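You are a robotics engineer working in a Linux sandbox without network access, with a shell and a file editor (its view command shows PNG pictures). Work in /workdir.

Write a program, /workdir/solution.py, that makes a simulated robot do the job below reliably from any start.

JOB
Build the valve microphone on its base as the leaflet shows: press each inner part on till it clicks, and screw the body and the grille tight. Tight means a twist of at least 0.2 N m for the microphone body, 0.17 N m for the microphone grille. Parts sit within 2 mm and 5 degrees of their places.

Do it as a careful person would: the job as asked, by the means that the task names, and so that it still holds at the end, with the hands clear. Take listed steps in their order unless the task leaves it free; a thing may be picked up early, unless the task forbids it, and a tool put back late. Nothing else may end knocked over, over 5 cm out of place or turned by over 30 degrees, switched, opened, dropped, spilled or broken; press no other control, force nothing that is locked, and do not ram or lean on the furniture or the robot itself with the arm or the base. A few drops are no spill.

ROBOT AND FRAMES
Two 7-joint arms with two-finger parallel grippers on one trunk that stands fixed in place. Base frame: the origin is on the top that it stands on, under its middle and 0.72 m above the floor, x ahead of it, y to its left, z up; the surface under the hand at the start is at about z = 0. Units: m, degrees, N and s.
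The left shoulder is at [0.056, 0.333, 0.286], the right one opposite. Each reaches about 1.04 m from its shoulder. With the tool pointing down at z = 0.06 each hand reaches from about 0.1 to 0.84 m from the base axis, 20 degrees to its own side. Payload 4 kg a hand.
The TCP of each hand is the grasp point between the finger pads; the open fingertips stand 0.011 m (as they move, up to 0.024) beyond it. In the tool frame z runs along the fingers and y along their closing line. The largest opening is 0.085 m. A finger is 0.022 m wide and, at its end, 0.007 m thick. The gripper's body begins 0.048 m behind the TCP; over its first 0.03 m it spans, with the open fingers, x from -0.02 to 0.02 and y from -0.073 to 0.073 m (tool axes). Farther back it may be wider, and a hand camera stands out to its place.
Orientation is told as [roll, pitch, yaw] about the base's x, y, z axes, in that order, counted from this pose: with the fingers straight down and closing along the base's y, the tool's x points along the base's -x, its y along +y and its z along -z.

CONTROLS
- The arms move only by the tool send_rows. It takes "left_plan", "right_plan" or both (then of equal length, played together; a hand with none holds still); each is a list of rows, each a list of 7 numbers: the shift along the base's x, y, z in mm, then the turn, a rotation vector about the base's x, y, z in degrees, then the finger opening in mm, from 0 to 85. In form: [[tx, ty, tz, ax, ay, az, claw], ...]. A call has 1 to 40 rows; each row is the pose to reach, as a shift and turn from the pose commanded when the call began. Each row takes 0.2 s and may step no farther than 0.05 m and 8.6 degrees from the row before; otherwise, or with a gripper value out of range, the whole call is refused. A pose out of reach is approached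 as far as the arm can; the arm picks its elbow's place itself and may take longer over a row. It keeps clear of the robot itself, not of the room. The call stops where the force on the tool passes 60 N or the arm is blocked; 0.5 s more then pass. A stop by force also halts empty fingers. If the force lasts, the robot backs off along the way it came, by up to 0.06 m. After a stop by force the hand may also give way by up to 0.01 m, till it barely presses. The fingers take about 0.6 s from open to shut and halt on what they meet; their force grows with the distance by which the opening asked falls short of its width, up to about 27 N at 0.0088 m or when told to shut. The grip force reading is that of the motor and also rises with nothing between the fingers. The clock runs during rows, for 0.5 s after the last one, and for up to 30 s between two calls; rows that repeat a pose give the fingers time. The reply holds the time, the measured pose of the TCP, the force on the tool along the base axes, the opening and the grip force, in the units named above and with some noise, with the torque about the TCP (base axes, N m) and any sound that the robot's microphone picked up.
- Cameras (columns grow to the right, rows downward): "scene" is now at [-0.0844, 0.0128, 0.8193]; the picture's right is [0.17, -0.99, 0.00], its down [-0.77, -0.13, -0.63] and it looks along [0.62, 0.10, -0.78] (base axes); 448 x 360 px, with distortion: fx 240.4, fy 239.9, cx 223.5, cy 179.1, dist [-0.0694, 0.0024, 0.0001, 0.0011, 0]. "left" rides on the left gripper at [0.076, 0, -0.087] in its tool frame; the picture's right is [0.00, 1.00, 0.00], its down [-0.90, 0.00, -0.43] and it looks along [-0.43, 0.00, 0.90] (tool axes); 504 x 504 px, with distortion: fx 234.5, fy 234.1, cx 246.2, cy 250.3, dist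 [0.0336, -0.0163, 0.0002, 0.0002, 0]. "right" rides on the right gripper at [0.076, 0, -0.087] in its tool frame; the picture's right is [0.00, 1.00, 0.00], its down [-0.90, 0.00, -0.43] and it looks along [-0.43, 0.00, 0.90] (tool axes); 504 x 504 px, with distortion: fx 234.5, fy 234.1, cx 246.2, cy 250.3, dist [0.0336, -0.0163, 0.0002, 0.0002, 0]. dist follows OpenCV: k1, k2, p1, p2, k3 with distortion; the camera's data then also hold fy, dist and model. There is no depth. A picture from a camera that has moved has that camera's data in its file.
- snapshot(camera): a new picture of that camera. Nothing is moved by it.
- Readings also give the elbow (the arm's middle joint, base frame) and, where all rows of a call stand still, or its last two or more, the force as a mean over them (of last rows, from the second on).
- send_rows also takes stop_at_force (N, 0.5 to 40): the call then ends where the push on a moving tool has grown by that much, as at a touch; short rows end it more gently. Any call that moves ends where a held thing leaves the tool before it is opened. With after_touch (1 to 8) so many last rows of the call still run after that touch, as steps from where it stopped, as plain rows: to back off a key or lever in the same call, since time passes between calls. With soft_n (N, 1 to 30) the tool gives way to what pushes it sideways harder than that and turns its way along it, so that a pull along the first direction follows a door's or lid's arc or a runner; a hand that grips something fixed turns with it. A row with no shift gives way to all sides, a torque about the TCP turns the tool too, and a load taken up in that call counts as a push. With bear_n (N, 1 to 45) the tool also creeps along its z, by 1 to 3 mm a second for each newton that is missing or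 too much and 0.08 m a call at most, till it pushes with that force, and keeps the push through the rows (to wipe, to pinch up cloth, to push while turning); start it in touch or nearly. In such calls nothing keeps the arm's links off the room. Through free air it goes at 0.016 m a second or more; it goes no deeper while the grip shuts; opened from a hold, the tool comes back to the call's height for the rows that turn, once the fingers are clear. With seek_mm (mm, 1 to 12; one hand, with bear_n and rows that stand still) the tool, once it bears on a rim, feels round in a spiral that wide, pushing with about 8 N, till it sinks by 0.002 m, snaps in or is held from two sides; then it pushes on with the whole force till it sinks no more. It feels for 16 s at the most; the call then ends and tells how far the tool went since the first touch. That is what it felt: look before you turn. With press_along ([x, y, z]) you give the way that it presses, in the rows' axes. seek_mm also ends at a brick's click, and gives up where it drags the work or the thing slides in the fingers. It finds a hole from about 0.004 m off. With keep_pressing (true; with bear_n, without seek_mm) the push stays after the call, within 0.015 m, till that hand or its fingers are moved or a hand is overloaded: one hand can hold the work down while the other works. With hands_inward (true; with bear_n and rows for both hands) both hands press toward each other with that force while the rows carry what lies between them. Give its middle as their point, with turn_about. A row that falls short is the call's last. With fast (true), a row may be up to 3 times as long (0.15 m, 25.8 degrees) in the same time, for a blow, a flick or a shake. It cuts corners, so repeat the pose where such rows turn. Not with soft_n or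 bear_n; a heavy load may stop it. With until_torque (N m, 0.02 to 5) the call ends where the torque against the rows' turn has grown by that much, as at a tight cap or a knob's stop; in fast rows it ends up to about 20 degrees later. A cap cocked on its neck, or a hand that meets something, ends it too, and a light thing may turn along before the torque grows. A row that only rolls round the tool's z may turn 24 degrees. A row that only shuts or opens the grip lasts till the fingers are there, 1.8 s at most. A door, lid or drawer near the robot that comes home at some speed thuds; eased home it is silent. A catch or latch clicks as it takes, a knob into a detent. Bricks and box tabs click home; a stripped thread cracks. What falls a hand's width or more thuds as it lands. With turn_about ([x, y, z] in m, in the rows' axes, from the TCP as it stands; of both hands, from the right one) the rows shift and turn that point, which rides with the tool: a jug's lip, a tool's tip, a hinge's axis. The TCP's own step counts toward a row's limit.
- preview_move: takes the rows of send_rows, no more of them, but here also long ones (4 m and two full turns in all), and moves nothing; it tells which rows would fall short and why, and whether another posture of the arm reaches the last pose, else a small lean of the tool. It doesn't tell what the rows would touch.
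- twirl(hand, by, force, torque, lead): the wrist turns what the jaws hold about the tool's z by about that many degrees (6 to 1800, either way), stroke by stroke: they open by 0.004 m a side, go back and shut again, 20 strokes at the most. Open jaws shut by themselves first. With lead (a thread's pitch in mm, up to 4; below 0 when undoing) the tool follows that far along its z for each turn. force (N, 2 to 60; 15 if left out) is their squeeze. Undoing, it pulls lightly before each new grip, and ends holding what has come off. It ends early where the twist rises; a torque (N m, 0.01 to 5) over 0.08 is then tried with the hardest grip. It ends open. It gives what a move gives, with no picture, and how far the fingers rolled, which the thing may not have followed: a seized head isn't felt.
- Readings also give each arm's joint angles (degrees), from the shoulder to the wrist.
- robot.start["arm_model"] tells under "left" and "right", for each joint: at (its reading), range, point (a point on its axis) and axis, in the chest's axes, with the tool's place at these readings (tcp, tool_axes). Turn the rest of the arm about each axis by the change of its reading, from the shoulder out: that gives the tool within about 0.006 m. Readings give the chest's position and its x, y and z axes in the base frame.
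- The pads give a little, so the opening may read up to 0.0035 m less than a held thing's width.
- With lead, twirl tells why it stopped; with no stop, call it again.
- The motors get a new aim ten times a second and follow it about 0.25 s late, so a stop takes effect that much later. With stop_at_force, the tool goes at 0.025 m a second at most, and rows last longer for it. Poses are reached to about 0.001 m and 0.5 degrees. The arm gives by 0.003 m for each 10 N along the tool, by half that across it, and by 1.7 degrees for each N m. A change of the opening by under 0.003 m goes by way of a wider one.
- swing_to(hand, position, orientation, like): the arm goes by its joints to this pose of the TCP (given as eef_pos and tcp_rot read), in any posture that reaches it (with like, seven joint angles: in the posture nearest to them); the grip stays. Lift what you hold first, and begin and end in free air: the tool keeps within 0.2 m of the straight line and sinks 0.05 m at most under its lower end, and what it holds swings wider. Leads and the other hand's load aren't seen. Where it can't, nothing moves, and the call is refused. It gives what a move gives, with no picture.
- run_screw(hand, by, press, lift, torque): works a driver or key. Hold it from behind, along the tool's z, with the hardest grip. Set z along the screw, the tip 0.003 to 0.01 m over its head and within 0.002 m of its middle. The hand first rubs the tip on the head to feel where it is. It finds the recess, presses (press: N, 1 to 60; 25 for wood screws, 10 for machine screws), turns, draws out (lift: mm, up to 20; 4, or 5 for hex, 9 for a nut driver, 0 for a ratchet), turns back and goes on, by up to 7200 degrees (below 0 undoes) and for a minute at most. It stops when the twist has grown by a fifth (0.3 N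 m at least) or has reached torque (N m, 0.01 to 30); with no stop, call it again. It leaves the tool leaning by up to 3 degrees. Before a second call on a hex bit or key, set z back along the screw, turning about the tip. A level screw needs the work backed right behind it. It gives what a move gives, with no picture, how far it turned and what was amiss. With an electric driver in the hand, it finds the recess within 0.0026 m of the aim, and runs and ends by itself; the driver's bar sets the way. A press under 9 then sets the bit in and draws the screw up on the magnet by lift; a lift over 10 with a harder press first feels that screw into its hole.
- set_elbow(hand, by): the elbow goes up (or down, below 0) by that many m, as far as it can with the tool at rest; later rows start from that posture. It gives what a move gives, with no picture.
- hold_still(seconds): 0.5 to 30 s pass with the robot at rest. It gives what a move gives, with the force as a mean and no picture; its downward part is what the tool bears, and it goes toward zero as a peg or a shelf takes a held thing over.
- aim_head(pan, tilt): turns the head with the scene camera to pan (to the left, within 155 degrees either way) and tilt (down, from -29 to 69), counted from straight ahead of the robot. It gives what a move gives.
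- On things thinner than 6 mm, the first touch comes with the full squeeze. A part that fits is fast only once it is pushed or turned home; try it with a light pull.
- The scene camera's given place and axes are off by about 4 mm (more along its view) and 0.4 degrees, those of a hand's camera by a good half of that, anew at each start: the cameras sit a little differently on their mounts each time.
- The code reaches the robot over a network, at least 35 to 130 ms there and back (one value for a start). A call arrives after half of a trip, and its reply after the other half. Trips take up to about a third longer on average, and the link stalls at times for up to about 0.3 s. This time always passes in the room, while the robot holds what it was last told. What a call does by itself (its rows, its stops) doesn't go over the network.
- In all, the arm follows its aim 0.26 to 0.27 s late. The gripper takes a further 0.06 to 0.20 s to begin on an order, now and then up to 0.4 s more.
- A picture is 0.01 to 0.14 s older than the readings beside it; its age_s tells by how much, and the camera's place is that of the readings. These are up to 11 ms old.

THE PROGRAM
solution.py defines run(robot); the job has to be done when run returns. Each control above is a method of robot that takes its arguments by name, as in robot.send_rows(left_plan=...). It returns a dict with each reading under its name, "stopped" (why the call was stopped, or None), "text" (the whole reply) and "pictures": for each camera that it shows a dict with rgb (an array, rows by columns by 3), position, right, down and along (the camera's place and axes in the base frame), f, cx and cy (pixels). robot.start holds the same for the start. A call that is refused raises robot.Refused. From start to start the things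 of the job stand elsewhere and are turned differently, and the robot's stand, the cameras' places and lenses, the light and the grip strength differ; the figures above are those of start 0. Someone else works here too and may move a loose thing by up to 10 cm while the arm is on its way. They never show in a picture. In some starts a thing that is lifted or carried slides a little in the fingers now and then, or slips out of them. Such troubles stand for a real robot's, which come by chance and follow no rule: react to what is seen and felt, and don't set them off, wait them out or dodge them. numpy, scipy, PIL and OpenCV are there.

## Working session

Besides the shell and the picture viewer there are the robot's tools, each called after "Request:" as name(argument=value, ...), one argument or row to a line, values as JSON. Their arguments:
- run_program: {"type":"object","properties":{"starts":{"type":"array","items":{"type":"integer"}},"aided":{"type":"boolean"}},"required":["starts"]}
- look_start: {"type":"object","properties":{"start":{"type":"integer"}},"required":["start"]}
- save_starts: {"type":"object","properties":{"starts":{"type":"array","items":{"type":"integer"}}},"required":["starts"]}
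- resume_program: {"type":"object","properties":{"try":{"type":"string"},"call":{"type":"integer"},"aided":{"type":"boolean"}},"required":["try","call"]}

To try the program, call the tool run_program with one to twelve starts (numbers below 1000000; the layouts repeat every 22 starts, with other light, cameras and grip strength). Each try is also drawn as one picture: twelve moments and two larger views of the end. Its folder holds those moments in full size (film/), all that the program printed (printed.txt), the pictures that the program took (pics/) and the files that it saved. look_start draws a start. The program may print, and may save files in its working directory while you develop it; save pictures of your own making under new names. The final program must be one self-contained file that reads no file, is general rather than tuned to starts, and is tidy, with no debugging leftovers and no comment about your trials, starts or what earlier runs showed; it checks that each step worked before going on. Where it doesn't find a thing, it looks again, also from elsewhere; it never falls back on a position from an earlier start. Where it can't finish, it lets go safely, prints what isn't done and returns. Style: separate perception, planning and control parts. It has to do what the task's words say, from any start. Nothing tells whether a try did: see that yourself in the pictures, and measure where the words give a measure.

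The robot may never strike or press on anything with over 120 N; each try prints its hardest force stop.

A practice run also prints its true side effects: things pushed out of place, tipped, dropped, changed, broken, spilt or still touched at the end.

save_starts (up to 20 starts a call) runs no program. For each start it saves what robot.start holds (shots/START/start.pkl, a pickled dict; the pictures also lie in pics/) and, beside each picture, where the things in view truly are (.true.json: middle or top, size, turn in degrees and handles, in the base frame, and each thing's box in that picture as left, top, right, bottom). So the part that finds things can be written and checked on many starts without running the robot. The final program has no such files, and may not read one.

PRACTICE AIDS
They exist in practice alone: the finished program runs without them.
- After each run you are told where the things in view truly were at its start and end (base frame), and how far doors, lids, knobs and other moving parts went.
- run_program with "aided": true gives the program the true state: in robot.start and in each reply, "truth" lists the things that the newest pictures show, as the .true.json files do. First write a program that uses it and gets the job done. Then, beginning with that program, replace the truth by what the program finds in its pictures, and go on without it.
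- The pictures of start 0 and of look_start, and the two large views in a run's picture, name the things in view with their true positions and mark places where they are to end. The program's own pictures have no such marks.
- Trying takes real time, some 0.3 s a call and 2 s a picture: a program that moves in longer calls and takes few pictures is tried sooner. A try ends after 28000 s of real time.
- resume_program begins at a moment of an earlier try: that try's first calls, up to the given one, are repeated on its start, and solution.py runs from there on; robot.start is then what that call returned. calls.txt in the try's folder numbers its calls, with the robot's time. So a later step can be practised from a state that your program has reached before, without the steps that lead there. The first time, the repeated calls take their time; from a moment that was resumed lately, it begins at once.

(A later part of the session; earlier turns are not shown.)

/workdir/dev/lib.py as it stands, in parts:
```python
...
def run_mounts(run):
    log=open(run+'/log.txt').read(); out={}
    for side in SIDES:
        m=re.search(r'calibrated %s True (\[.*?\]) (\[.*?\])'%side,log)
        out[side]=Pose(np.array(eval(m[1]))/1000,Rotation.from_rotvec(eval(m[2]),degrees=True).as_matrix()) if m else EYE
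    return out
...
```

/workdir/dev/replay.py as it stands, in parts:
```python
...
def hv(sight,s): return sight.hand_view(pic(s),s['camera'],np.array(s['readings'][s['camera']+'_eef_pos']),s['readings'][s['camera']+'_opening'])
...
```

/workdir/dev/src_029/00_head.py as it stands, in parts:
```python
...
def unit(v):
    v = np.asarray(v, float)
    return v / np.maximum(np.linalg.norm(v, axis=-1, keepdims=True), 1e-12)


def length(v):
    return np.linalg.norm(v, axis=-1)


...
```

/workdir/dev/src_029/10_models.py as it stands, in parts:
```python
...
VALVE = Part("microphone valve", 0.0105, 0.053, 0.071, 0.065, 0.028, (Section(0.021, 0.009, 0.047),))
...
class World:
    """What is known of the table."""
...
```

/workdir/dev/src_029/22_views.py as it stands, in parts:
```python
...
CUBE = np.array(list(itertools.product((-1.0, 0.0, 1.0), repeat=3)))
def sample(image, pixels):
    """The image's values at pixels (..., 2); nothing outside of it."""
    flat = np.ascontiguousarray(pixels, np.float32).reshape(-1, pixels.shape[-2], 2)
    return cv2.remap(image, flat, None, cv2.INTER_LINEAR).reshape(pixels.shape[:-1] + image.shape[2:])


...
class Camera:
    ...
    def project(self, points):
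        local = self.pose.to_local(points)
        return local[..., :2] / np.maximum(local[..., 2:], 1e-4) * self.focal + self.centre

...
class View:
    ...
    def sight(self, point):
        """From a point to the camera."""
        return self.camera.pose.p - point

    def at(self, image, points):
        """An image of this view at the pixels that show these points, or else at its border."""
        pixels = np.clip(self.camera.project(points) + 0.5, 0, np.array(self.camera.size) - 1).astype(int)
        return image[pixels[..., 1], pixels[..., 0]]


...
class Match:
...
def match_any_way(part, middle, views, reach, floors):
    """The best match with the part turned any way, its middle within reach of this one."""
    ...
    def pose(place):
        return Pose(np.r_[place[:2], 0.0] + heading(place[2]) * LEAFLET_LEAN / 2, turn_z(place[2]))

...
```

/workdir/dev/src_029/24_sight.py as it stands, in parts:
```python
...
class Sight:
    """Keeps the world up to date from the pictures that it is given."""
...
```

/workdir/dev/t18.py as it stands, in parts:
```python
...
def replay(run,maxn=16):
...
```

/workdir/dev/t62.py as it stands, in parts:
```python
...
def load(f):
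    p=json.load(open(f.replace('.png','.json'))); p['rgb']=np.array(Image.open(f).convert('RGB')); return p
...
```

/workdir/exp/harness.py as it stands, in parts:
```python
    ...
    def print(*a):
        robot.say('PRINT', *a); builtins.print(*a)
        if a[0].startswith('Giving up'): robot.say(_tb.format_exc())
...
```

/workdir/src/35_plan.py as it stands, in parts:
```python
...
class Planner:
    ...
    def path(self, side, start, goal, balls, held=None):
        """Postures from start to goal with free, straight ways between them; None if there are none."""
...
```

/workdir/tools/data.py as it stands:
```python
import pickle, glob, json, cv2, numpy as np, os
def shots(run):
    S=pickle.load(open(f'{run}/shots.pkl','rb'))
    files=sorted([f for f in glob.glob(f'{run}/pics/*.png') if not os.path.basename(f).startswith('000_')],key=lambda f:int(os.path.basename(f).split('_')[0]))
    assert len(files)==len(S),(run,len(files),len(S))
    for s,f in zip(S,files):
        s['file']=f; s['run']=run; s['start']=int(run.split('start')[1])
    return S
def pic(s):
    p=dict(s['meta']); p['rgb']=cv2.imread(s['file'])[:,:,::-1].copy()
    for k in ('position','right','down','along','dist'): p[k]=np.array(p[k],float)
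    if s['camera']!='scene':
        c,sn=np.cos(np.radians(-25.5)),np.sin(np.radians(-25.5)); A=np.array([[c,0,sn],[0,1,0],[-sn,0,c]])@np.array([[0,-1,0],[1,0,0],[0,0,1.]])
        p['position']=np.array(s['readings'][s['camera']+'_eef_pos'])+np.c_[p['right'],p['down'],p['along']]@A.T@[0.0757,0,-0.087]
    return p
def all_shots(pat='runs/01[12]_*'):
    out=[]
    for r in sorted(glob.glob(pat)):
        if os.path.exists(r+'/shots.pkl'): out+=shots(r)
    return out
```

```bash
cd /workdir && cat src/24_sight.py; cat dev/t67.py; cat dev/replay.py; cat exp/x_ring.py
```

```text
# =====================================================================================
# Perception: keeping track of things
# =====================================================================================

GONE, LIKELY, FOUND, SURE = 0.27, 0.52, 0.62, 0.85      # match scores
SEARCH_RANGE = 0.58         # farther than this, the small parts may be overlooked


@dataclass(eq=False)
class Hint:
    """A place where one view seems to show a missing part."""
    match: Match
    view: View


def rod_solids(rods):
    return [(np.linspace(start, end, 6)[:, None] + 1.1 * radius * unit(CUBE)).reshape(-1, 3)
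            for start, end, radius in rods]


class Sight:
    """Keeps the world up to date from the pictures that it is given."""

    def __init__(self, world):
        self.world = world
        self.mounts = {side: standing(np.zeros(3)) for side in SIDES}
        self.mat_colours = {camera: [] for camera in (*SIDES, "scene")}
        self.recent = deque(maxlen=8)       # the latest views from the hands
        self.hints, self.refuted = [], []
        self.doubtful = {}                  # the parts that were found with a poor match -> that match
        self.misses = []                    # (eye, place) of the views that did not show a part in its place
        self.last_seen = None               # where the part that was lost last had been
        self.cells = self.unsearched = None

    # ---- pictures

    @staticmethod
    def _axes(picture):
        return np.stack([unit(picture[name]) for name in ("right", "down", "along")], axis=1)

    def head_view(self, picture):
        pose = Pose(np.array(picture["position"], float), self._axes(picture))
        return View(picture, "scene", pose, rod_solids(robot_rods(SIDES)), self.mat_colours["scene"])

    def hand_view(self, picture, side, tcp, opening):
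        axes = self._axes(picture)
        tool = Pose(tcp, axes @ CAMERA_AXES.T)
        pose = Pose(tcp + tool.R @ CAMERA_AT, axes) @ self.mounts[side]
        covers = [tool.to_world(solid) for solid in gripper_solids(opening)]
        self.recent.append(View(picture, side, pose, covers, self.mat_colours[side]))
        return self.recent[-1]

    # ---- the room and the cameras

    def read_room(self, views):
        """Finds the table, the leaflet and the base in views from the head; True if all are there."""
        table = find_table(views)
        if table is None:
            return False
        leaflet, share = match_leaflet(views, table)
        if share < 0.8:
            return False
        self.world.table, self.world.leaflet = table, leaflet
        self.cells = table_points(table) + 0.02 * UP
        self.search_anew()
        return any(self.find_base(view) for view in views[::-1])

    def find_base(self, view):
        match = match_base(view, self.world.table, self.world.leaflet)
        if match is not None:
            self.world.places[BASE] = match.pose
        return match is not None

    def calibrate(self, views, places):
        """Learns how a hand's camera sits from its views of the base; False if they do not agree."""
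        correction, base, misfit = fit_mount(views, [base_from_size(*pair) for pair in zip(views, places)])
        if misfit > 0.001:
            return False
        side = views[0].side
        self.mounts[side] = self.mounts[side] @ correction
        self.world.places[BASE] = standing(base)
        for view in self.recent:
            if view.side == side:
                view.camera.pose = view.camera.pose @ correction
        return True

    def _near_base(self, point, margin=0.0):
        return length((point - self.world.places[BASE].p)[:2]) < BASE.radius + margin

    def best_match(self, part, middle, views, reach, good_enough=np.inf):
        """The best match near a point: an upright one, unless the part clearly leans or lies."""
        floors = (BASE_PLATE, 0.0) if self._near_base(middle) else (0.0, BOARD_TOP)
        upright = match_upright(part, middle, views, reach, floors)
        if upright.score >= good_enough:
            return upright
        turned = match_any_way(part, middle, views, reach, floors)
        return turned if turned.pose.tilt > 5 and turned.score > upright.score else upright

    # ---- parts whose place is known

    def lose(self, part, place):
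        """Gives up a part's pose: it has to be searched for again, beginning at this place."""
        self.world.places.pop(part, None)
        if part is BASE:
            self.world.front = None
        if part in self.doubtful:
            self.refuted.append(self.doubtful.pop(part))
        self.last_seen = place
        self.unsearched[:] = True

    def shows(self, view, part, pose, through=()):
        """Whether nothing keeps a view from showing a part in this pose. Some parts may be looked through."""
        middle, eye = part.middle(pose), view.camera.pose.p
        others = Obstacles(self.world, view.side, without=(part, *through))
        return (length(eye - middle) < SEARCH_RANGE and view.at(view.open, part.hull(pose)).mean() > 0.9
                and others.in_sight(eye, middle, 0.5 * part.radius))

    def _missed_before(self, view, place):
        """Whether a part was missed in this place from here, and has turned out to be there after all."""
        return any(length(view.camera.pose.p - eye) < 0.03 and length(place - old) < 0.005 for eye, old in self.misses)

    def _gone(self, view):
        """The loose parts near a view that it does not show in their places."""
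        return [part for part, pose in self.world.places.items()
                if part is not BASE and length(view.sight(pose.p)) < 0.42 and self.shows(view, part, pose)
                and not self._missed_before(view, pose.p)
                and refine(part, pose, [view], 0.003, rounds=4).scores[0] < GONE]

    def check(self, view):
        """Whether a view shows all the loose parts near it in their places. Others are searched for."""
        if self._gone(view):
            self.search(view)
            return False
        return True

    def locate(self, part, views):
        """Finds out exactly how a part stands, leans or lies; False if it is not there."""
        match = self.best_match(part, part.middle(self.world.places[part]), views, 0.005)
        return self._settle(part, match, views[-1], match.score > FOUND and match.scores.min() > 0.4)

    def follow(self, part, view):
        """Shifts a part's place to where one view shows it; False if it is not there."""
        known = self.world.places[part]
        near, far = (refine(part, pose, [view], 0.0008, spin=2)
                     for pose in (known, refine(part, known, [view], 0.003, spin=4).pose))
        match = far if far.score > near.score + 0.1 else near
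        return self._settle(part, match, view, match.scores[0] > (0.55 if part is BASE else 0.38))

    def _settle(self, part, match, view, good):
        if good:
            self.world.places[part] = match.pose
            self.doubtful.pop(part, None)
        else:
            self.lose(part, match.pose.p)
            self.search(view)
        return good

    # ---- missing parts

    def search_anew(self):
        self.unsearched, self.refuted = np.ones(len(self.cells), bool), []

    def search(self, view, aimed_at=None):
        """Looks for the missing parts in a view, which may be aimed at a hint.

        A part is found once two views agree on it.
        """
        for part in self._gone(view):
            self.misses.append((view.camera.pose.p, self.world.places[part].p))
            self.lose(part, self.world.places[part].p)
        if BASE in self.world.missing and not self.find_base(view):
            return
        for hint in sorted(self.hints, key=lambda hint: -hint.match.score):
            match = hint.match
            fresh = angle_between(view.sight(match.middle), hint.view.sight(match.middle)) > 25
            shown = hint is aimed_at or fresh and self.shows(view, match.part, match.pose, through=self.doubtful)
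            if shown and hint in self.hints:
                self._try_hint(hint, view)
        hidden = view.camera.silhouette(self._known_solids(view.side))
        for part in TELLTALES:
            if part in self.world.missing:
                self._gather_hints(part, view, hidden)
        self.unsearched &= ~(view.at(view.open & ~hidden, self.cells) & (length(view.sight(self.cells)) < SEARCH_RANGE))

    def refute(self, hint):
        if hint in self.hints:
            self.hints.remove(hint)
            self.refuted.append(hint.match)

    def _known_solids(self, side):
        world = self.world
        parts = [part.hull(pose) for part, pose in world.places.items() if part not in (BASE, *self.doubtful)]
        stack = Part("stack", 0.03, world.stack_top).hull(world.places[BASE])
        card = [(solid[:, None] + 0.015 * CUBE).reshape(-1, 3) for solid in leaflet_solids(world.leaflet)]
        return parts + [stack] + card + rod_solids(robot_rods([OTHER[side]]))

    def _gather_hints(self, part, view, hidden):
        sure = [hint.match for hint in self.hints if hint.match.score > SURE]
        if any(match.part is part for match in sure):
            return
        tried = [match.middle for match in [hint.match for hint in self.hints] + self.refuted if match.part is part]
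        hidden = hidden | view.camera.silhouette([match.part.hull(match.pose) for match in sure])
        for place in likely_places(part, view, self.world.table, hidden)[:4]:
            if length(view.sight(place)) > SEARCH_RANGE + 0.1:
                continue
            new = all(length((place - middle)[:2]) > 0.02 for middle in tried)
            match = self.best_match(part, place, [view], 0.006 + part.height / 10, good_enough=0.75 if new else SURE)
            apart = match.stands_free(view) or self._near_base(match.middle, part.radius)
            if match.score > SURE or new and apart and match.score > LIKELY:
                self.hints.append(Hint(match, view))
            if match.score > SURE:
                return

    def _try_hint(self, hint, view):
        part = hint.match.part
        match = self.best_match(part, hint.match.middle, [view, hint.view], 0.006, good_enough=SURE)
        rivals = [other for other in self.doubtful.values() if other.overlaps(match)]
        room = Obstacles(self.world, view.side, without=(BASE, *self.doubtful)).distance(match.middle)
        if match.score < max([FOUND] + [r.score for r in rivals]) or match.scores.min() < 0.48 or room < 0.003:
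            return self.refute(hint)
        for rival in rivals:
            self.lose(rival.part, None)
        self.world.places[part] = match.pose
        if match.score < SURE:
            self.doubtful[part] = match
        self.hints = [other for other in self.hints if other.match.part is not part
                      and not (other.match.overlaps(match) and other.match.score < match.score)]

    def find_in_seat(self, part, view):
        """Whether a view shows a part that has fallen into its seat on the stack."""
        poses = [standing(self.world.places[BASE].p + z * UP) for z in np.linspace(part.seat, part.entry, 5)]
        match = max((refine(part, pose, [view], 0.0008) for pose in poses), key=lambda match: match.scores[0])
        if match.scores[0] > LIKELY:
            self.world.places[part] = match.pose
        return part in self.world.places

    def least_searched(self):
        """The point on the table at which a look is most likely to turn up a missing part; None if none is."""
        cells = self.cells[self.unsearched]
        cells = cells[Obstacles(self.world, SIDES[0]).distance(cells) > 0.005]
        if not len(cells):
            return None
        centre, spread = (self.world.places[BASE].p, 0.3) if self.last_seen is None else (self.last_seen, 0.08)
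        nearness = np.exp(-(length(cells[:, None] - cells) / 0.15) ** 2)
        best = cells[np.argmax(nearness @ np.exp(-length(cells - centre) / spread))]
        self.unsearched &= length(self.cells - best) > 0.06
        return best

    # ---- free room

    def seen_free(self, points):
        """Whether a recent view has shown the mat, a board or the base's plate right through these points."""
        flat = points.reshape(-1, 3)
        free = np.zeros(len(flat), bool)
        for view in self.recent:
            labels = view.at(view.labels, flat)
            for material, height in (("mat", -1.0), ("wood", BOARD_TOP), ("slate", BASE_PLATE)):
                free |= (labels == MATERIALS.index(material)) & (flat[:, 2] > height)
        return (free & (depth_within(self.world.table, flat) > 0)).reshape(points.shape[:-1])
exec(open('/workdir/dev/replay.py').read())
run='runs/032_start268'
L=open(run+'/log.txt').read().split('\n'); i=[k for k,l in enumerate(L) if 'TESTDROP microphone valve' in l][-1]
first=int([l for l in L[i:] if l[:1].isdigit()][0].split()[0])+1
print('\n'.join(l[:130] for l in L[i:i+200] if 'hint valve' in l or 'FOUND' in l or 'LOSE' in l)[:1500])
sight,S,T=setup(run,first,(VALVE,)); w=sight.world; ims=[]
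for s in S[:45]:
    t=s['all_truth'][VALVE.name]; c=np.array(t['centre']); v=hv(sight,s)
    if not v.at(v.open,c[None])[0] or length(v.sight(c))>0.6: continue
    hidden=v.camera.silhouette(sight._known_solids(v.side))
    pl=likely_places(VALVE,v,w.table,hidden); m=sight.best_match(VALVE,c,[v],0.011)
    print(s['call'],c,'dist %.2f'%length(v.sight(c)),'hidden',v.at(hidden,c[None])[0],'places',np.round(length(pl-c)[:6],2).tolist(),'score %.2f'%m.score,report(VALVE,m.pose,s['all_truth']),'free',m.stands_free(v))
    im=draw(v,undist(pic(s)),VALVE,m.pose,span=3,tpl=False); cv2.putText(im,str(s['call']),(5,15),0,0.5,(0,0,255)); ims.append(im)
sheet(ims[:10],'dev/valve268.png',5)
exec(open('/workdir/dev/lib.py').read())
def first_after(run,text):
    L=open(run+'/log.txt').read().split('\n'); i=[k for k,l in enumerate(L) if text in l][0]
    return int([l for l in L[i:] if l[:1].isdigit()][0].split()[0])+1
def setup(run,first,missing,mounted=()):
    S=shots(run); sight=Sight(World()); w=sight.world
    views=[]
    for s in S:
        if s['camera']=='scene':
            views.append(sight.head_view(pic(s)))
            if sight.read_room(views): break
    sight.mounts=run_mounts(run); T={**LAYOUTS[int(run.split('start')[1])%22],**[s for s in S if s['call']>=first][0]['all_truth']}
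    w.mounted=list(mounted); w.places[BASE]=standing(np.array(T[BASE.name]['centre'])*[1,1,0])
    for p in w.loose:
        if p not in missing and p.name in T: w.places[p]=true_pose(p,T[p.name])
    return sight,[s for s in S if s['call']>=first and s['camera']!='scene'],S[-1]['all_truth']
def hv(sight,s): return sight.hand_view(pic(s),s['camera'],np.array(s['readings'][s['camera']+'_eef_pos']),s['readings'][s['camera']+'_opening'])
def report(part,pose,T): t=T[part.name]; return 'err %s tilt %.0f/%d'%(np.round((part.middle(pose)-t['centre'])*1000,1),pose.tilt,t['tilt'])
CAP = 1500
def _tweak(job):
    """Practice only: lets parts go just over the boards' rings and edges, then fetches them again."""
    robot = job.rig.robot; say = robot.say
    rng = np.random.default_rng(int(job.rig.readings['pictures']['scene']['rgb'][::9, ::9].sum()))
    install, state = job.install, {}
    def target(arm):
        part = arm.part; ob = Obstacles(job.world, arm.side, without=(part,))
        for _ in range(300):
            name, off, r = [('microphone shell board', (0.042, -0.04), 0.024), ('microphone shell board', (0.042, -0.04), 0.024), ('microphone shell board', (-0.042, -0.04), 0.011), ('microphone insides board', (0.04, -0.037), 0.013)][rng.integers(4)]
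            t = robot.T.get(name)
            if t is None: continue
            c = np.r_[t['centre'][:2], 0] + turn_z(float(t['yaw'])) @ np.r_[off, 0] + heading(rng.uniform(0, 360)) * (r + part.radius * rng.uniform(-0.3, 0.7))
            if ob.distance(c + 0.03 * UP) < 0.055: continue
            R = turn(heading(rng.uniform(0, 360)), rng.uniform(15, 50)) @ turn_z(rng.uniform(0, 360)) @ TOOL_DOWN
            Rp = R @ arm.grasp.hold.R.T; pose = Pose(c - Rp[:, 2] * part.height * (0.6 if part is CAPSULE else 0.5), Rp)
            tool = pose @ arm.grasp.hold
            balls = np.concatenate([hand_balls(arm.grasp.opening), arm.balls()])
            tool = tool.shifted((0.023 - (tool.to_world(balls[:, :3])[:, 2] - balls[:, 3]).min()) * UP)
            qs = [comfortable(arm.side, s) for s in (tool, tool.backed(APPROACH))]
            if all(ok for q, ok in qs) and ob.clearance(arm.side, np.array([q for q, ok in qs]), balls)[0].min() > 0.02: return qs[0][0]
    def mount(arm):
        part = arm.part
        say('RESULT fetched', _short(part), state['left'])
        q = target(arm) if state['left'] else None
        if q is None:
            state['left'] = -1; return job.put_away(arm)
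        job.go(arm, q); arm.release(arm.grasp.opening); place = arm.pose.p * [1, 1, 0]
        state['left'] -= 1; job.sight.lose(part, place)
        arm.move_to(arm.pose.backed(APPROACH)); say('TESTDROP', part.name)
    def run_all(first):
        for part, n in [(CAPSULE, 3)] + [(ORDER[i], 2) for i in rng.permutation([0, 1, 2, 3, 5])[:2]]:
            state['left'] = n
            while state['left'] >= 0:
                try: install(part)
                except Hopeless as e:
                    say('RESULT FAILED', _short(part), e, robot.T.get(part.name)); break
        raise Hopeless('test over')
    job.mount, job.install = mount, run_all
```

```bash
cd /workdir && time python3 dev/t67.py 2>&1 | tail -50; cat dev/lib.py; ls runs | tail -40; nproc
```

```text
#   hint valve 0.77 refuted err=[-0.4, -2.2, -6.5] tilt 90/90
#   hint valve 0.77 refuted err=[-0.4, -2.0, -6.2] tilt 90/90
#   hint valve 0.62 refuted err=[200.3, 155.9, -9.3] tilt 90/90
#   hint valve 0.57 refuted err=[285.7, 161.3, 3.4] tilt 90/90
#   hint valve 0.53 refuted err=[309.2, 149.6, 21.5] tilt 0/90
#   hint valve 0.54 refuted err=[3.2, -0.3, -10.2] tilt 90/90
#   hint valve 0.67 refuted err=[-430.4, 269.3, -10.5] tilt 90/90
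#   hint valve 1.06 refuted err=[45.4, -8.2, 6.5] tilt 0/90
#   hint valve 0.53 refuted err=[267.9, 97.4, 6.0] tilt 90/90
#   hint valve 0.65 refuted err=[412.9, 348.8, 6.5] tilt 0/90
#   hint valve 0.72 refuted err=[-366.1, 227.9, -1.6] tilt 90/90
#   hint valve 1.1 refuted err=[416.7, 354.8, 6.5] tilt 0/90
#   hint valve 0.52 refuted err=[-5.2, -6.7, -9.3] tilt 90/90
#   hint valve 0.66 FOUND err=[-1.3, 0.4, -1.1] tilt 90/90?
# LOSE valve {'name': 'microphone valve', 'centre': [0.252, -0.148, 0.02], 'size': [0.021, 0.021, 0.053], 'yaw': -75.0, 'tilt': 90
#   hint valve 0.8 refuted err=[40.3, -9.2, 6.5] tilt 0/90
#   hint valve 0.53 refuted err=[209.8, 131.6, -4.0] tilt 90/90
#   hint valve 1.11 refuted err=[43.6, -10.9, 15.5] tilt 0/90
#   hint valve 0.7 refuted err=[-363.5, 203.9, -9.3] tilt 90/90
274 [ 0.25 -0.15  0.02] dist 0.39 hidden False places [0.01, 0.28, 0.05, 0.24, 0.32] score 0.77 err [-0.5 -2.2 -6.4] tilt 90/90 free True
276 [ 0.25 -0.15  0.02] dist 0.30 hidden False places [0.01, 0.05] score 0.49 err [-1.7  1.1 -1.8] tilt 90/90 free True
282 [ 0.25 -0.15  0.02] dist 0.43 hidden False places [0.01, 0.04, 0.45] score 0.54 err [  3.4  -0.3 -10.3] tilt 90/90 free True
284 [ 0.25 -0.15  0.02] dist 0.30 hidden False places [0.01] score 0.67 err [-2.7  0.7 -2.5] tilt 90/90 free True
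286 [ 0.25 -0.15  0.02] dist 0.45 hidden False places [0.01, 0.1, 0.05] score 0.40 err [-1.  -1.3  7.4] tilt 180/90 free True
297 [ 0.25 -0.15  0.02] dist 0.26 hidden False places [0.01, 0.05] score 0.68 err [-10.3  -7.2   6.5] tilt 0/90 free True
299 [ 0.25 -0.15  0.02] dist 0.31 hidden False places [0.01, 0.27, 0.23, 0.05, 0.3] score 0.70 err [ -3.6  -6.8 -10.6] tilt 90/90 free True
303 [ 0.25 -0.15  0.02] dist 0.55 hidden False places [0.06, 0.01, 0.32, 0.55] score 0.25 err [ 4.6 -0.8  6.5] tilt 0/90 free True
313 [ 0.25 -0.15  0.02] dist 0.51 hidden False places [0.01, 0.49, 0.04, 0.42, 0.33, 0.31] score 0.28 err [  0.3  -4.8 -10.3] tilt 90/90 free True
339 [ 0.25 -0.15  0.02] dist 0.48 hidden False places [0.01, 0.05, 0.54] score 0.53 err [-5.4 -7.  -9.5] tilt 90/90 free True
341 [ 0.25 -0.15  0.02] dist 0.30 hidden False places [0.01, 0.04] score 0.64 err [ 4.8 -3.6 -8.6] tilt 90/90 free True
343 [ 0.25 -0.15  0.02] dist 0.40 hidden False places [0.01, 0.27, 0.04, 0.22, 0.31, 0.29] score 0.66 err [  2.5  -2.2 -10.1] tilt 90/90 free True
345 [ 0.25 -0.15  0.02] dist 0.30 hidden False places [0.01] score 0.65 err [-2.4  0.3 -2.4] tilt 90/90 free True
347 [ 0.25 -0.15  0.02] dist 0.25 hidden False places [0.4, 0.01, 0.28, 0.21] score 0.60 err [-1.1  0.9 -0.1] tilt 90/90 free True
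349 [ 0.25 -0.15  0.02] dist 0.25 hidden False places [0.43, 0.01, 0.2, 0.04] score 0.52 err [-21.6  -9.4   6.5] tilt 0/90 free True
351 [ 0.25 -0.15  0.02] dist 0.36 hidden False places [0.01, 0.05, 0.27, 0.21] score 0.70 err [-4.3 -4.9  6.5] tilt 0/90 free True
353 [ 0.25 -0.15  0.02] dist 0.33 hidden False places [0.01, 0.53, 0.06, 0.26] score 0.73 err [-3.9  0.  -4.2] tilt 90/90 free True
355 [ 0.25 -0.15  0.02] dist 0.37 hidden False places [0.01, 0.05, 0.28] score 0.73 err [ 0.   0.8 -0.1] tilt 90/90 free True
359 [ 0.25 -0.15  0.02] dist 0.32 hidden False places [0.01, 0.05] score 0.65 err [-0.7 -0.2 -1.1] tilt 90/90 free True
import os; os.environ['OPENBLAS_NUM_THREADS']='1'
import sys, os, pickle, time, glob; sys.path.insert(0,'/workdir/tools'); os.chdir('/workdir')
from data import *; from mont import mont
for _f in sorted(glob.glob('/workdir/src/*.py')): exec(compile(open(_f).read(),_f,'exec'))
cv2.setNumThreads(1)
np.set_printoptions(precision=2,suppress=True,linewidth=200)
ALL=(BASE,)+ORDER; BYNAME={p.name:p for p in ALL}; EYE=Pose(np.zeros(3),np.eye(3))
def true_pose(part, t):
    c = np.array(t['centre'], float)
    if t['tilt'] < 3:
        return Pose(np.r_[c[:2], 0.009 if t['foot_top_z'][0] > 0.005 else 0.0], turn_z(float(t['yaw'])))
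    R = turn_z(float(t['yaw'])) @ turn_y(float(t['tilt']))
    return Pose(c - R[:, 2] * part.height / 2, R)
def true_leaflet(T):
    t=T.get('microphone leaflet')
    if t is None: return None
    R = turn_z(t['yaw'] - 90.0); return Pose(np.r_[t['centre'][:2], 0] + R[:, 0] * LEAFLET_DEPTH / 2, R)
def undist(p):
    K=np.array([[p['f'],0,p['cx']],[0,p['fy'],p['cy']],[0,0,1]]); return cv2.undistort(p['rgb'],K,np.array(p['dist'],float))
def draw(view,rgb,part,pose,size=250,span=1.35,tpl=True,gamma=0.7):
    cam=view.camera; c=part.middle(pose); uv=cam.project(c); d=cam.pose.to_local(c)[2]
    r=cam.focal[0]*np.hypot(part.radius,part.height/2)*span/d*(length(c-cam.pose.p)/d)**0.7; k=size/2/r
    M=np.array([[k,0,size/2-uv[0]*k],[0,k,size/2-uv[1]*k]])
    im=cv2.warpAffine(np.ascontiguousarray(rgb[:,:,::-1]),M,(size,size),flags=cv2.INTER_CUBIC)
    im=(255*(im/255.)**gamma).astype(np.uint8)
    if tpl:
        t=Template(part,pose,view)
        for u in cam.project(pose.to_world(t.points[:t.count]))@M[:,:2].T+M[:,2]: cv2.circle(im,(int(u[0]*16),int(u[1]*16)),14,(0,255,255),-1,cv2.LINE_AA,4)
    return im
def calibrated():
    mounts,inst=pickle.load(open('dev/ba.pkl','rb'))
    def mount(s):
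        x=mounts.get((s['run'],s['camera']),np.zeros(7)); return Pose(x[:3],Rotation.from_rotvec(x[3:6]).as_matrix())
    def place(s,part):
        tp=true_pose(part,s['all_truth'][part.name]); k=(s['run'],part.name,tuple(np.round(tp.p[:2],2)))
        return Pose(*inst[k]) if k in inst and tp.tilt<3 else None
    return mount,place
def tool_of(s,side):
    r=s['readings']; return Pose(np.array(r[side+'_eef_pos'],float),Rotation.from_euler('xyz',r[side+'_tcp_rot'],degrees=True).as_matrix()@TOOL_DOWN)
def mkview(s,mount=None,mats=None):
    p=pic(s); pose=Pose(p["position"],Sight._axes(p))@(mount or EYE); return View(p,s["camera"],pose,covers_of(s),[] if mats is None else mats)
def covers_of(s):
    if s['camera']!='scene': return [tool_of(s,s['camera']).to_world(c) for c in gripper_solids(s['readings'][s['camera']+'_opening'])]
    rods=[]
    for side in SIDES:
        tool=tool_of(s,side); elbow=np.array(s['readings'][side+'_elbow']); wrist=tool.backed(WRIST_TO_TCP).p
        rods+=[(SHOULDER[side]*[1,1,0],SHOULDER[side],0.06),(SHOULDER[side],elbow,0.075),(elbow,wrist,0.075),(wrist,tool.p,0.09)]
    return [(np.linspace(a,b,6)[:,None]+r*unit(CUBE)).reshape(-1,3) for a,b,r in rods]
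LAYOUTS=pickle.load(open('exp/layouts.pkl','rb'))
def survey_shots():
    out=[]
    for run in sorted(glob.glob('runs/010_*')):
        if not os.path.exists(run+'/survey.pkl'): continue
        log,T=pickle.load(open(run+'/survey.pkl','rb')); files=sorted(f for f in glob.glob(run+'/pics/*.png') if '/000_' not in f); st=int(run.split('start')[1])
        for (cam,p,h,qs),f in zip(log,files):
            r={}
            for side in SIDES:
                e,w,t=forward(side,qs[side])
                if side==cam: t=Pose(h[0],h[1])
                r.update({side+'_eef_pos':t.p,side+'_tcp_rot':Rotation.from_matrix(t.R@TOOL_DOWN).as_euler('xyz',degrees=True),side+'_elbow':e,side+'_opening':0.085})
            out.append(dict(camera=cam,meta={k:v for k,v in p.items() if k!='rgb'},all_truth={**LAYOUTS[st%22],**T},tag='scene' if cam=='scene' else 'survey',readings=r,file=f,run=run,start=st))
    return out
import re
def run_mounts(run):
    log=open(run+'/log.txt').read(); out={}
    for side in SIDES:
        m=re.search(r'calibrated %s True (\[.*?\]) (\[.*?\])'%side,log)
        out[side]=Pose(np.array(eval(m[1]))/1000,Rotation.from_rotvec(eval(m[2]),degrees=True).as_matrix()) if m else EYE
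    return out
def by_call(run): return {s['call']:s for s in shots(run)}
def sheet(ims,name,cols=4):
    ims=list(ims); ims+=[0*ims[0]]*(-len(ims)%cols); cv2.imwrite(name,np.vstack([np.hstack(ims[i:i+cols]) for i in range(0,len(ims),cols)]))
028_start240
028_start241
028_start242
028_start243
028_start244
028_start245
028_start246
028_start247
029_start1000
029_start1001
029_start1002
029_start1003
029_start1004
029_start1005
029_start1006
029_start1007
029_start1008
029_start1009
029_start1010
030_start1011
030_start1012
030_start1013
030_start1014
030_start1015
030_start1016
030_start1017
030_start1018
030_start1019
030_start1020
030_start1021
031_start1000
031_start1012
032_start264
032_start265
032_start266
032_start268
032_start269
032_start270
032_start275
032_start278
2
real	0m9.657s
user	0m9.047s
sys	0m0.427s
```

View /workdir/dev/valve268.png

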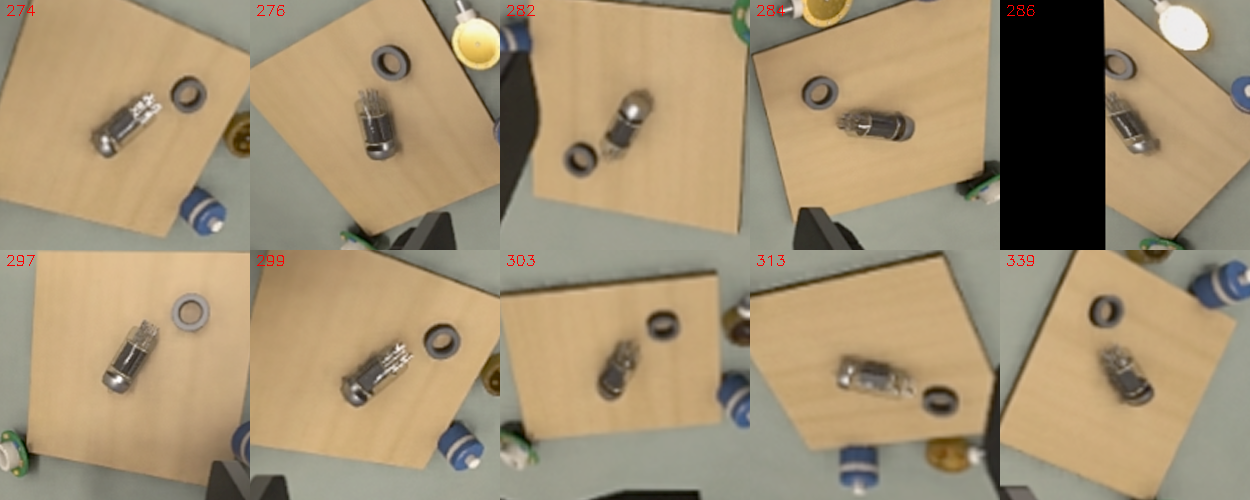

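```bash
cd /workdir && cat > dev/t68.py <<'E'
exec(open('/workdir/dev/replay.py').read())
out=[]
for run in sorted(glob.glob('runs/0[12]*')+glob.glob('runs/032*')):
    if not os.path.exists(run+'/log.txt'): continue
    try: S=shots(run)
    except Exception as e: continue
    groups={}
    for s in S:
        t=s['all_truth'].get(VALVE.name)
        if t and s['camera']!='scene' and 70<t['tilt']<110 and 0<t['centre'][2]<0.024:
            groups.setdefault(tuple(np.round(t['centre'],3)),[]).append(s['call'])
    for k,v in groups.items():
        if len(v)>=3: print(run,k,len(v),v[0],v[-1]); out.append((run,k,v))
pickle.dump(out,open('dev/lying_valves.pkl','wb'))
E
time python3 dev/t68.py; cat tools/data.py
```

```text
runs/027_start229 (np.float64(0.724), np.float64(0.089), np.float64(0.01)) 54 10 234
runs/032_start268 (np.float64(0.375), np.float64(-0.239), np.float64(0.011)) 7 122 135
runs/032_start268 (np.float64(0.375), np.float64(-0.238), np.float64(0.01)) 9 145 162
runs/032_start268 (np.float64(0.451), np.float64(-0.179), np.float64(0.01)) 13 176 219
runs/032_start268 (np.float64(0.388), np.float64(-0.214), np.float64(0.011)) 7 221 238
runs/032_start268 (np.float64(0.252), np.float64(-0.148), np.float64(0.02)) 83 274 493
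runs/032_start268 (np.float64(0.243), np.float64(-0.121), np.float64(0.02)) 38 505 616
runs/032_start275 (np.float64(0.489), np.float64(-0.792), np.float64(0.011)) 57 461 616
import pickle, glob, json, cv2, numpy as np, os
def shots(run):
    S=pickle.load(open(f'{run}/shots.pkl','rb'))
    files=sorted([f for f in glob.glob(f'{run}/pics/*.png') if not os.path.basename(f).startswith('000_')],key=lambda f:int(os.path.basename(f).split('_')[0]))
    assert len(files)==len(S),(run,len(files),len(S))
    for s,f in zip(S,files):
        s['file']=f; s['run']=run; s['start']=int(run.split('start')[1])
    return S
def pic(s):
    p=dict(s['meta']); p['rgb']=cv2.imread(s['file'])[:,:,::-1].copy()
    for k in ('position','right','down','along','dist'): p[k]=np.array(p[k],float)
    if s['camera']!='scene':
        c,sn=np.cos(np.radians(-25.5)),np.sin(np.radians(-25.5)); A=np.array([[c,0,sn],[0,1,0],[-sn,0,c]])@np.array([[0,-1,0],[1,0,0],[0,0,1.]])
        p['position']=np.array(s['readings'][s['camera']+'_eef_pos'])+np.c_[p['right'],p['down'],p['along']]@A.T@[0.0757,0,-0.087]
    return p
def all_shots(pat='runs/01[12]_*'):
    out=[]
    for r in sorted(glob.glob(pat)):
        if os.path.exists(r+'/shots.pkl'): out+=shots(r)
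    return out
real	0m0.978s
user	0m0.620s
sys	0m0.096s
```

```bash
cd /workdir && cat > dev/t69.py <<'E'
exec(open('/workdir/dev/replay.py').read())
G=pickle.load(open('dev/lying_valves.pkl','rb')); out=[]
for run,c,calls in G:
    S=shots(run); sight=Sight(World()); sight.mounts=run_mounts(run); c=np.array(c); V=[]
    for s in S:
        if s['camera']=='scene' or s['call'] not in calls: continue
        p=pic(s)
        if length(p['position']-c)>0.45: continue
        v=hv(sight,s)
        if v.at(v.open,c+0.03*unit(CUBE)).mean()>0.95: V.append((s,v))
    if len(V)<2: continue
    V.sort(key=lambda a:length(a[1].sight(c))); V=V[:14]
    m=match_any_way(VALVE,c,[v for s,v in V[:8]],0.003,(c[2]-0.0105,))
    print(run,c,len(V),np.round((m.middle-c)*1000,1),round(m.pose.tilt),m.scores)
    out.append((run,m.pose.p,m.pose.R,[s['call'] for s,v in V]))
    z=np.array([3,7,12,15,21,28,35,41.5,46,51])/1000
    cols=np.array([np.stack([sample(pl,v.camera.project((m.pose.p+z[:,None]*m.pose.axis+d*unit(np.cross(m.pose.axis,v.sight(c))))[None]))[0] for pl in v.colours],-1) for s,v in V for d in (-0.004,0,0.004)])*100
    print(np.round(np.median(cols,0)).T); print(np.round(cols.std(0)).T)
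pickle.dump(out,open('dev/lying_valve_poses.pkl','wb'))
E
time python3 dev/t69.py; ls dev/*.pkl; grep -l -i "lying" dev/*.py
```

```text
runs/027_start229 [0.72 0.09 0.01] 14 [ 0.  -0.   0.1] 90 [0.98 1.03 0.96 0.92 0.99 0.66 0.87 0.7 ]
[[ -41.  -57.  -54.  -89. -107. -103.  -81.  -49.  -14.  -51.]
 [   2.    2.    4.    6.    6.    6.    8.    4.    5.    3.]
 [   1.    1.    0.   -0.    7.    6.    2.    1.    5.    0.]]
[[29. 28. 41. 48. 23. 25. 37. 47. 33. 14.]
 [ 3.  2.  3.  3.  1.  2.  2.  2.  3.  4.]
 [ 4.  4.  6.  6.  5.  3.  6.  5.  4.  2.]]
runs/032_start268 [ 0.38 -0.24  0.01] 6 [ 0.3  0.2 -0.2] 90 [0.73 0.78 0.88 1.03 1.08 0.68]
[[-61. -70. -81. -92. -58. -62. -64. -87. -65. -49.]
 [  4.   4.   4.   6.   8.   6.   7.   6.   6.   7.]
 [  2.   2.   1.   0.   4.   9.   7.  -0.   4.   3.]]
[[27. 29. 21. 32. 40. 39. 44. 35. 70. 20.]
 [ 2.  2.  2.  4.  2.  2.  2.  4.  2.  3.]
 [ 4.  2.  5.  6.  7.  4.  4.  6.  5.  2.]]
runs/032_start268 [ 0.38 -0.24  0.01] 8 [0.2 0.2 0.3] 90 [0.55 0.67 0.75 0.77 0.84 0.73 0.75 1.12]
[[ -48.  -63.  -74.  -76.  -75.  -99. -103.  -73.  -56.  -56.]
 [   4.    4.    4.    5.    7.    6.    7.    5.    6.    4.]
 [   4.    3.    2.    2.    8.    9.    7.   -0.    5.    2.]]
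[[40. 38. 42. 40. 45. 46. 43. 56. 77. 26.]
 [ 2.  2.  2.  2.  2.  2.  2.  4.  3.  4.]
 [ 3.  3.  4.  3.  5.  5.  6.  6.  3.  3.]]
runs/032_start268 [ 0.45 -0.18  0.01] 9 [-0.2 -0.2  0.5] 90 [0.8  0.69 0.8  0.88 0.97 0.85 0.96 0.83]
[[-41. -51. -71. -81. -71. -76. -72. -67. -52. -59.]
 [  2.   3.   5.   5.   7.   7.   7.   8.   6.   6.]
 [  2.   1.   1.   2.   7.   8.   7.   1.   2.   2.]]
[[31. 29. 35. 34. 34. 26. 31. 51. 52. 18.]
 [ 2.  3.  3.  2.  2.  2.  3.  3.  3.  4.]
 [ 3.  3.  5.  4.  8.  3.  6.  4.  5.  2.]]
runs/032_start268 [ 0.39 -0.21  0.01] 5 [ 0.7 -0.1  0.2] 90 [0.81 0.93 1.09 1.06 0.69]
[[-41. -55. -52. -72. -58. -74. -85. -78. -44. -35.]
 [  3.   5.   5.   6.   7.   7.   8.   9.   8.   6.]
 [  3.   2.   1.   1.   7.   6.   6.   0.  -1.   2.]]
[[21. 24. 34. 34. 56. 41. 45. 59. 77. 22.]
 [ 3.  2.  3.  3.  2.  1.  2.  4.  4.  4.]
 [ 3.  3.  5.  8.  6.  3.  7.  6.  6.  3.]]
runs/032_start268 [ 0.25 -0.15  0.02] 14 [-0.5  0.3  0.2] 90 [0.58 0.5  0.41 0.59 0.65 0.45 0.48 0.65]
[[ -30.  -41.  -64.  -75.  -64.  -95. -101.  -74.  -84.  -52.]
 [  20.   18.   17.   17.   14.   12.   12.   14.   16.   15.]
 [ -14.  -12.  -11.  -10.   -4.    2.    3.   -2.   -5.   -4.]]
[[28. 24. 32. 32. 26. 24. 27. 63. 63. 15.]
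 [ 3.  3.  3.  3.  3.  3.  3.  4.  6.  5.]
 [ 7.  6.  6.  6.  6.  4.  7.  7. 13. 14.]]
runs/032_start268 [ 0.24 -0.12  0.02] 14 [-0.3  0.4  0.1] 90 [0.7  0.71 0.52 0.47 0.12 0.65 0.69 0.61]
[[-19. -34. -44. -53. -61. -91. -92. -52. -44. -49.]
 [ 20.  19.  18.  17.  15.  11.  12.  13.  14.  18.]
 [-16. -16. -14. -11.  -6.   2.   1.  -2.   1.  -9.]]
[[28. 20. 32. 30. 34. 36. 40. 48. 61. 23.]
 [ 8.  7.  3.  4.  6.  5.  5.  4.  6.  5.]
 [15. 12.  8.  8. 11.  8. 10.  8. 10. 10.]]
runs/032_start275 [ 0.49 -0.79  0.01] 2 [-0.6  0.4 -0.9] 90 [0.51 0.66]
[[ -35.  -54.  -43.  -90. -102. -102.  -77.    6.   12.  -58.]
 [  10.   11.    9.   10.    7.    6.    9.    4.    5.   17.]
 [  -1.   -2.   -0.   -2.    7.    7.   -1.    9.    7.  -13.]]
[[21. 11.  7. 27. 10. 14. 12. 46. 41.  6.]
 [ 5.  4.  3.  2.  1.  2.  1.  1.  1.  4.]
 [ 8.  6.  3.  4.  3.  3.  3.  7.  5.  7.]]
dev/ba.pkl
dev/badge.pkl
dev/caps.pkl
dev/colours.pkl
dev/lying_valve_poses.pkl
dev/lying_valves.pkl
dev/t10_0.pkl
dev/t10_1.pkl
dev/t14_0.pkl
dev/t14_1.pkl
dev/cands.py
dev/final_024.py
dev/final_029.py
dev/t11.py
dev/t15.py
dev/t54.py
dev/t55.py
dev/t57.py
dev/t58.py
dev/t68.py
dev/t69.py
real	0m26.272s
user	0m22.327s
sys	0m0.890s
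```

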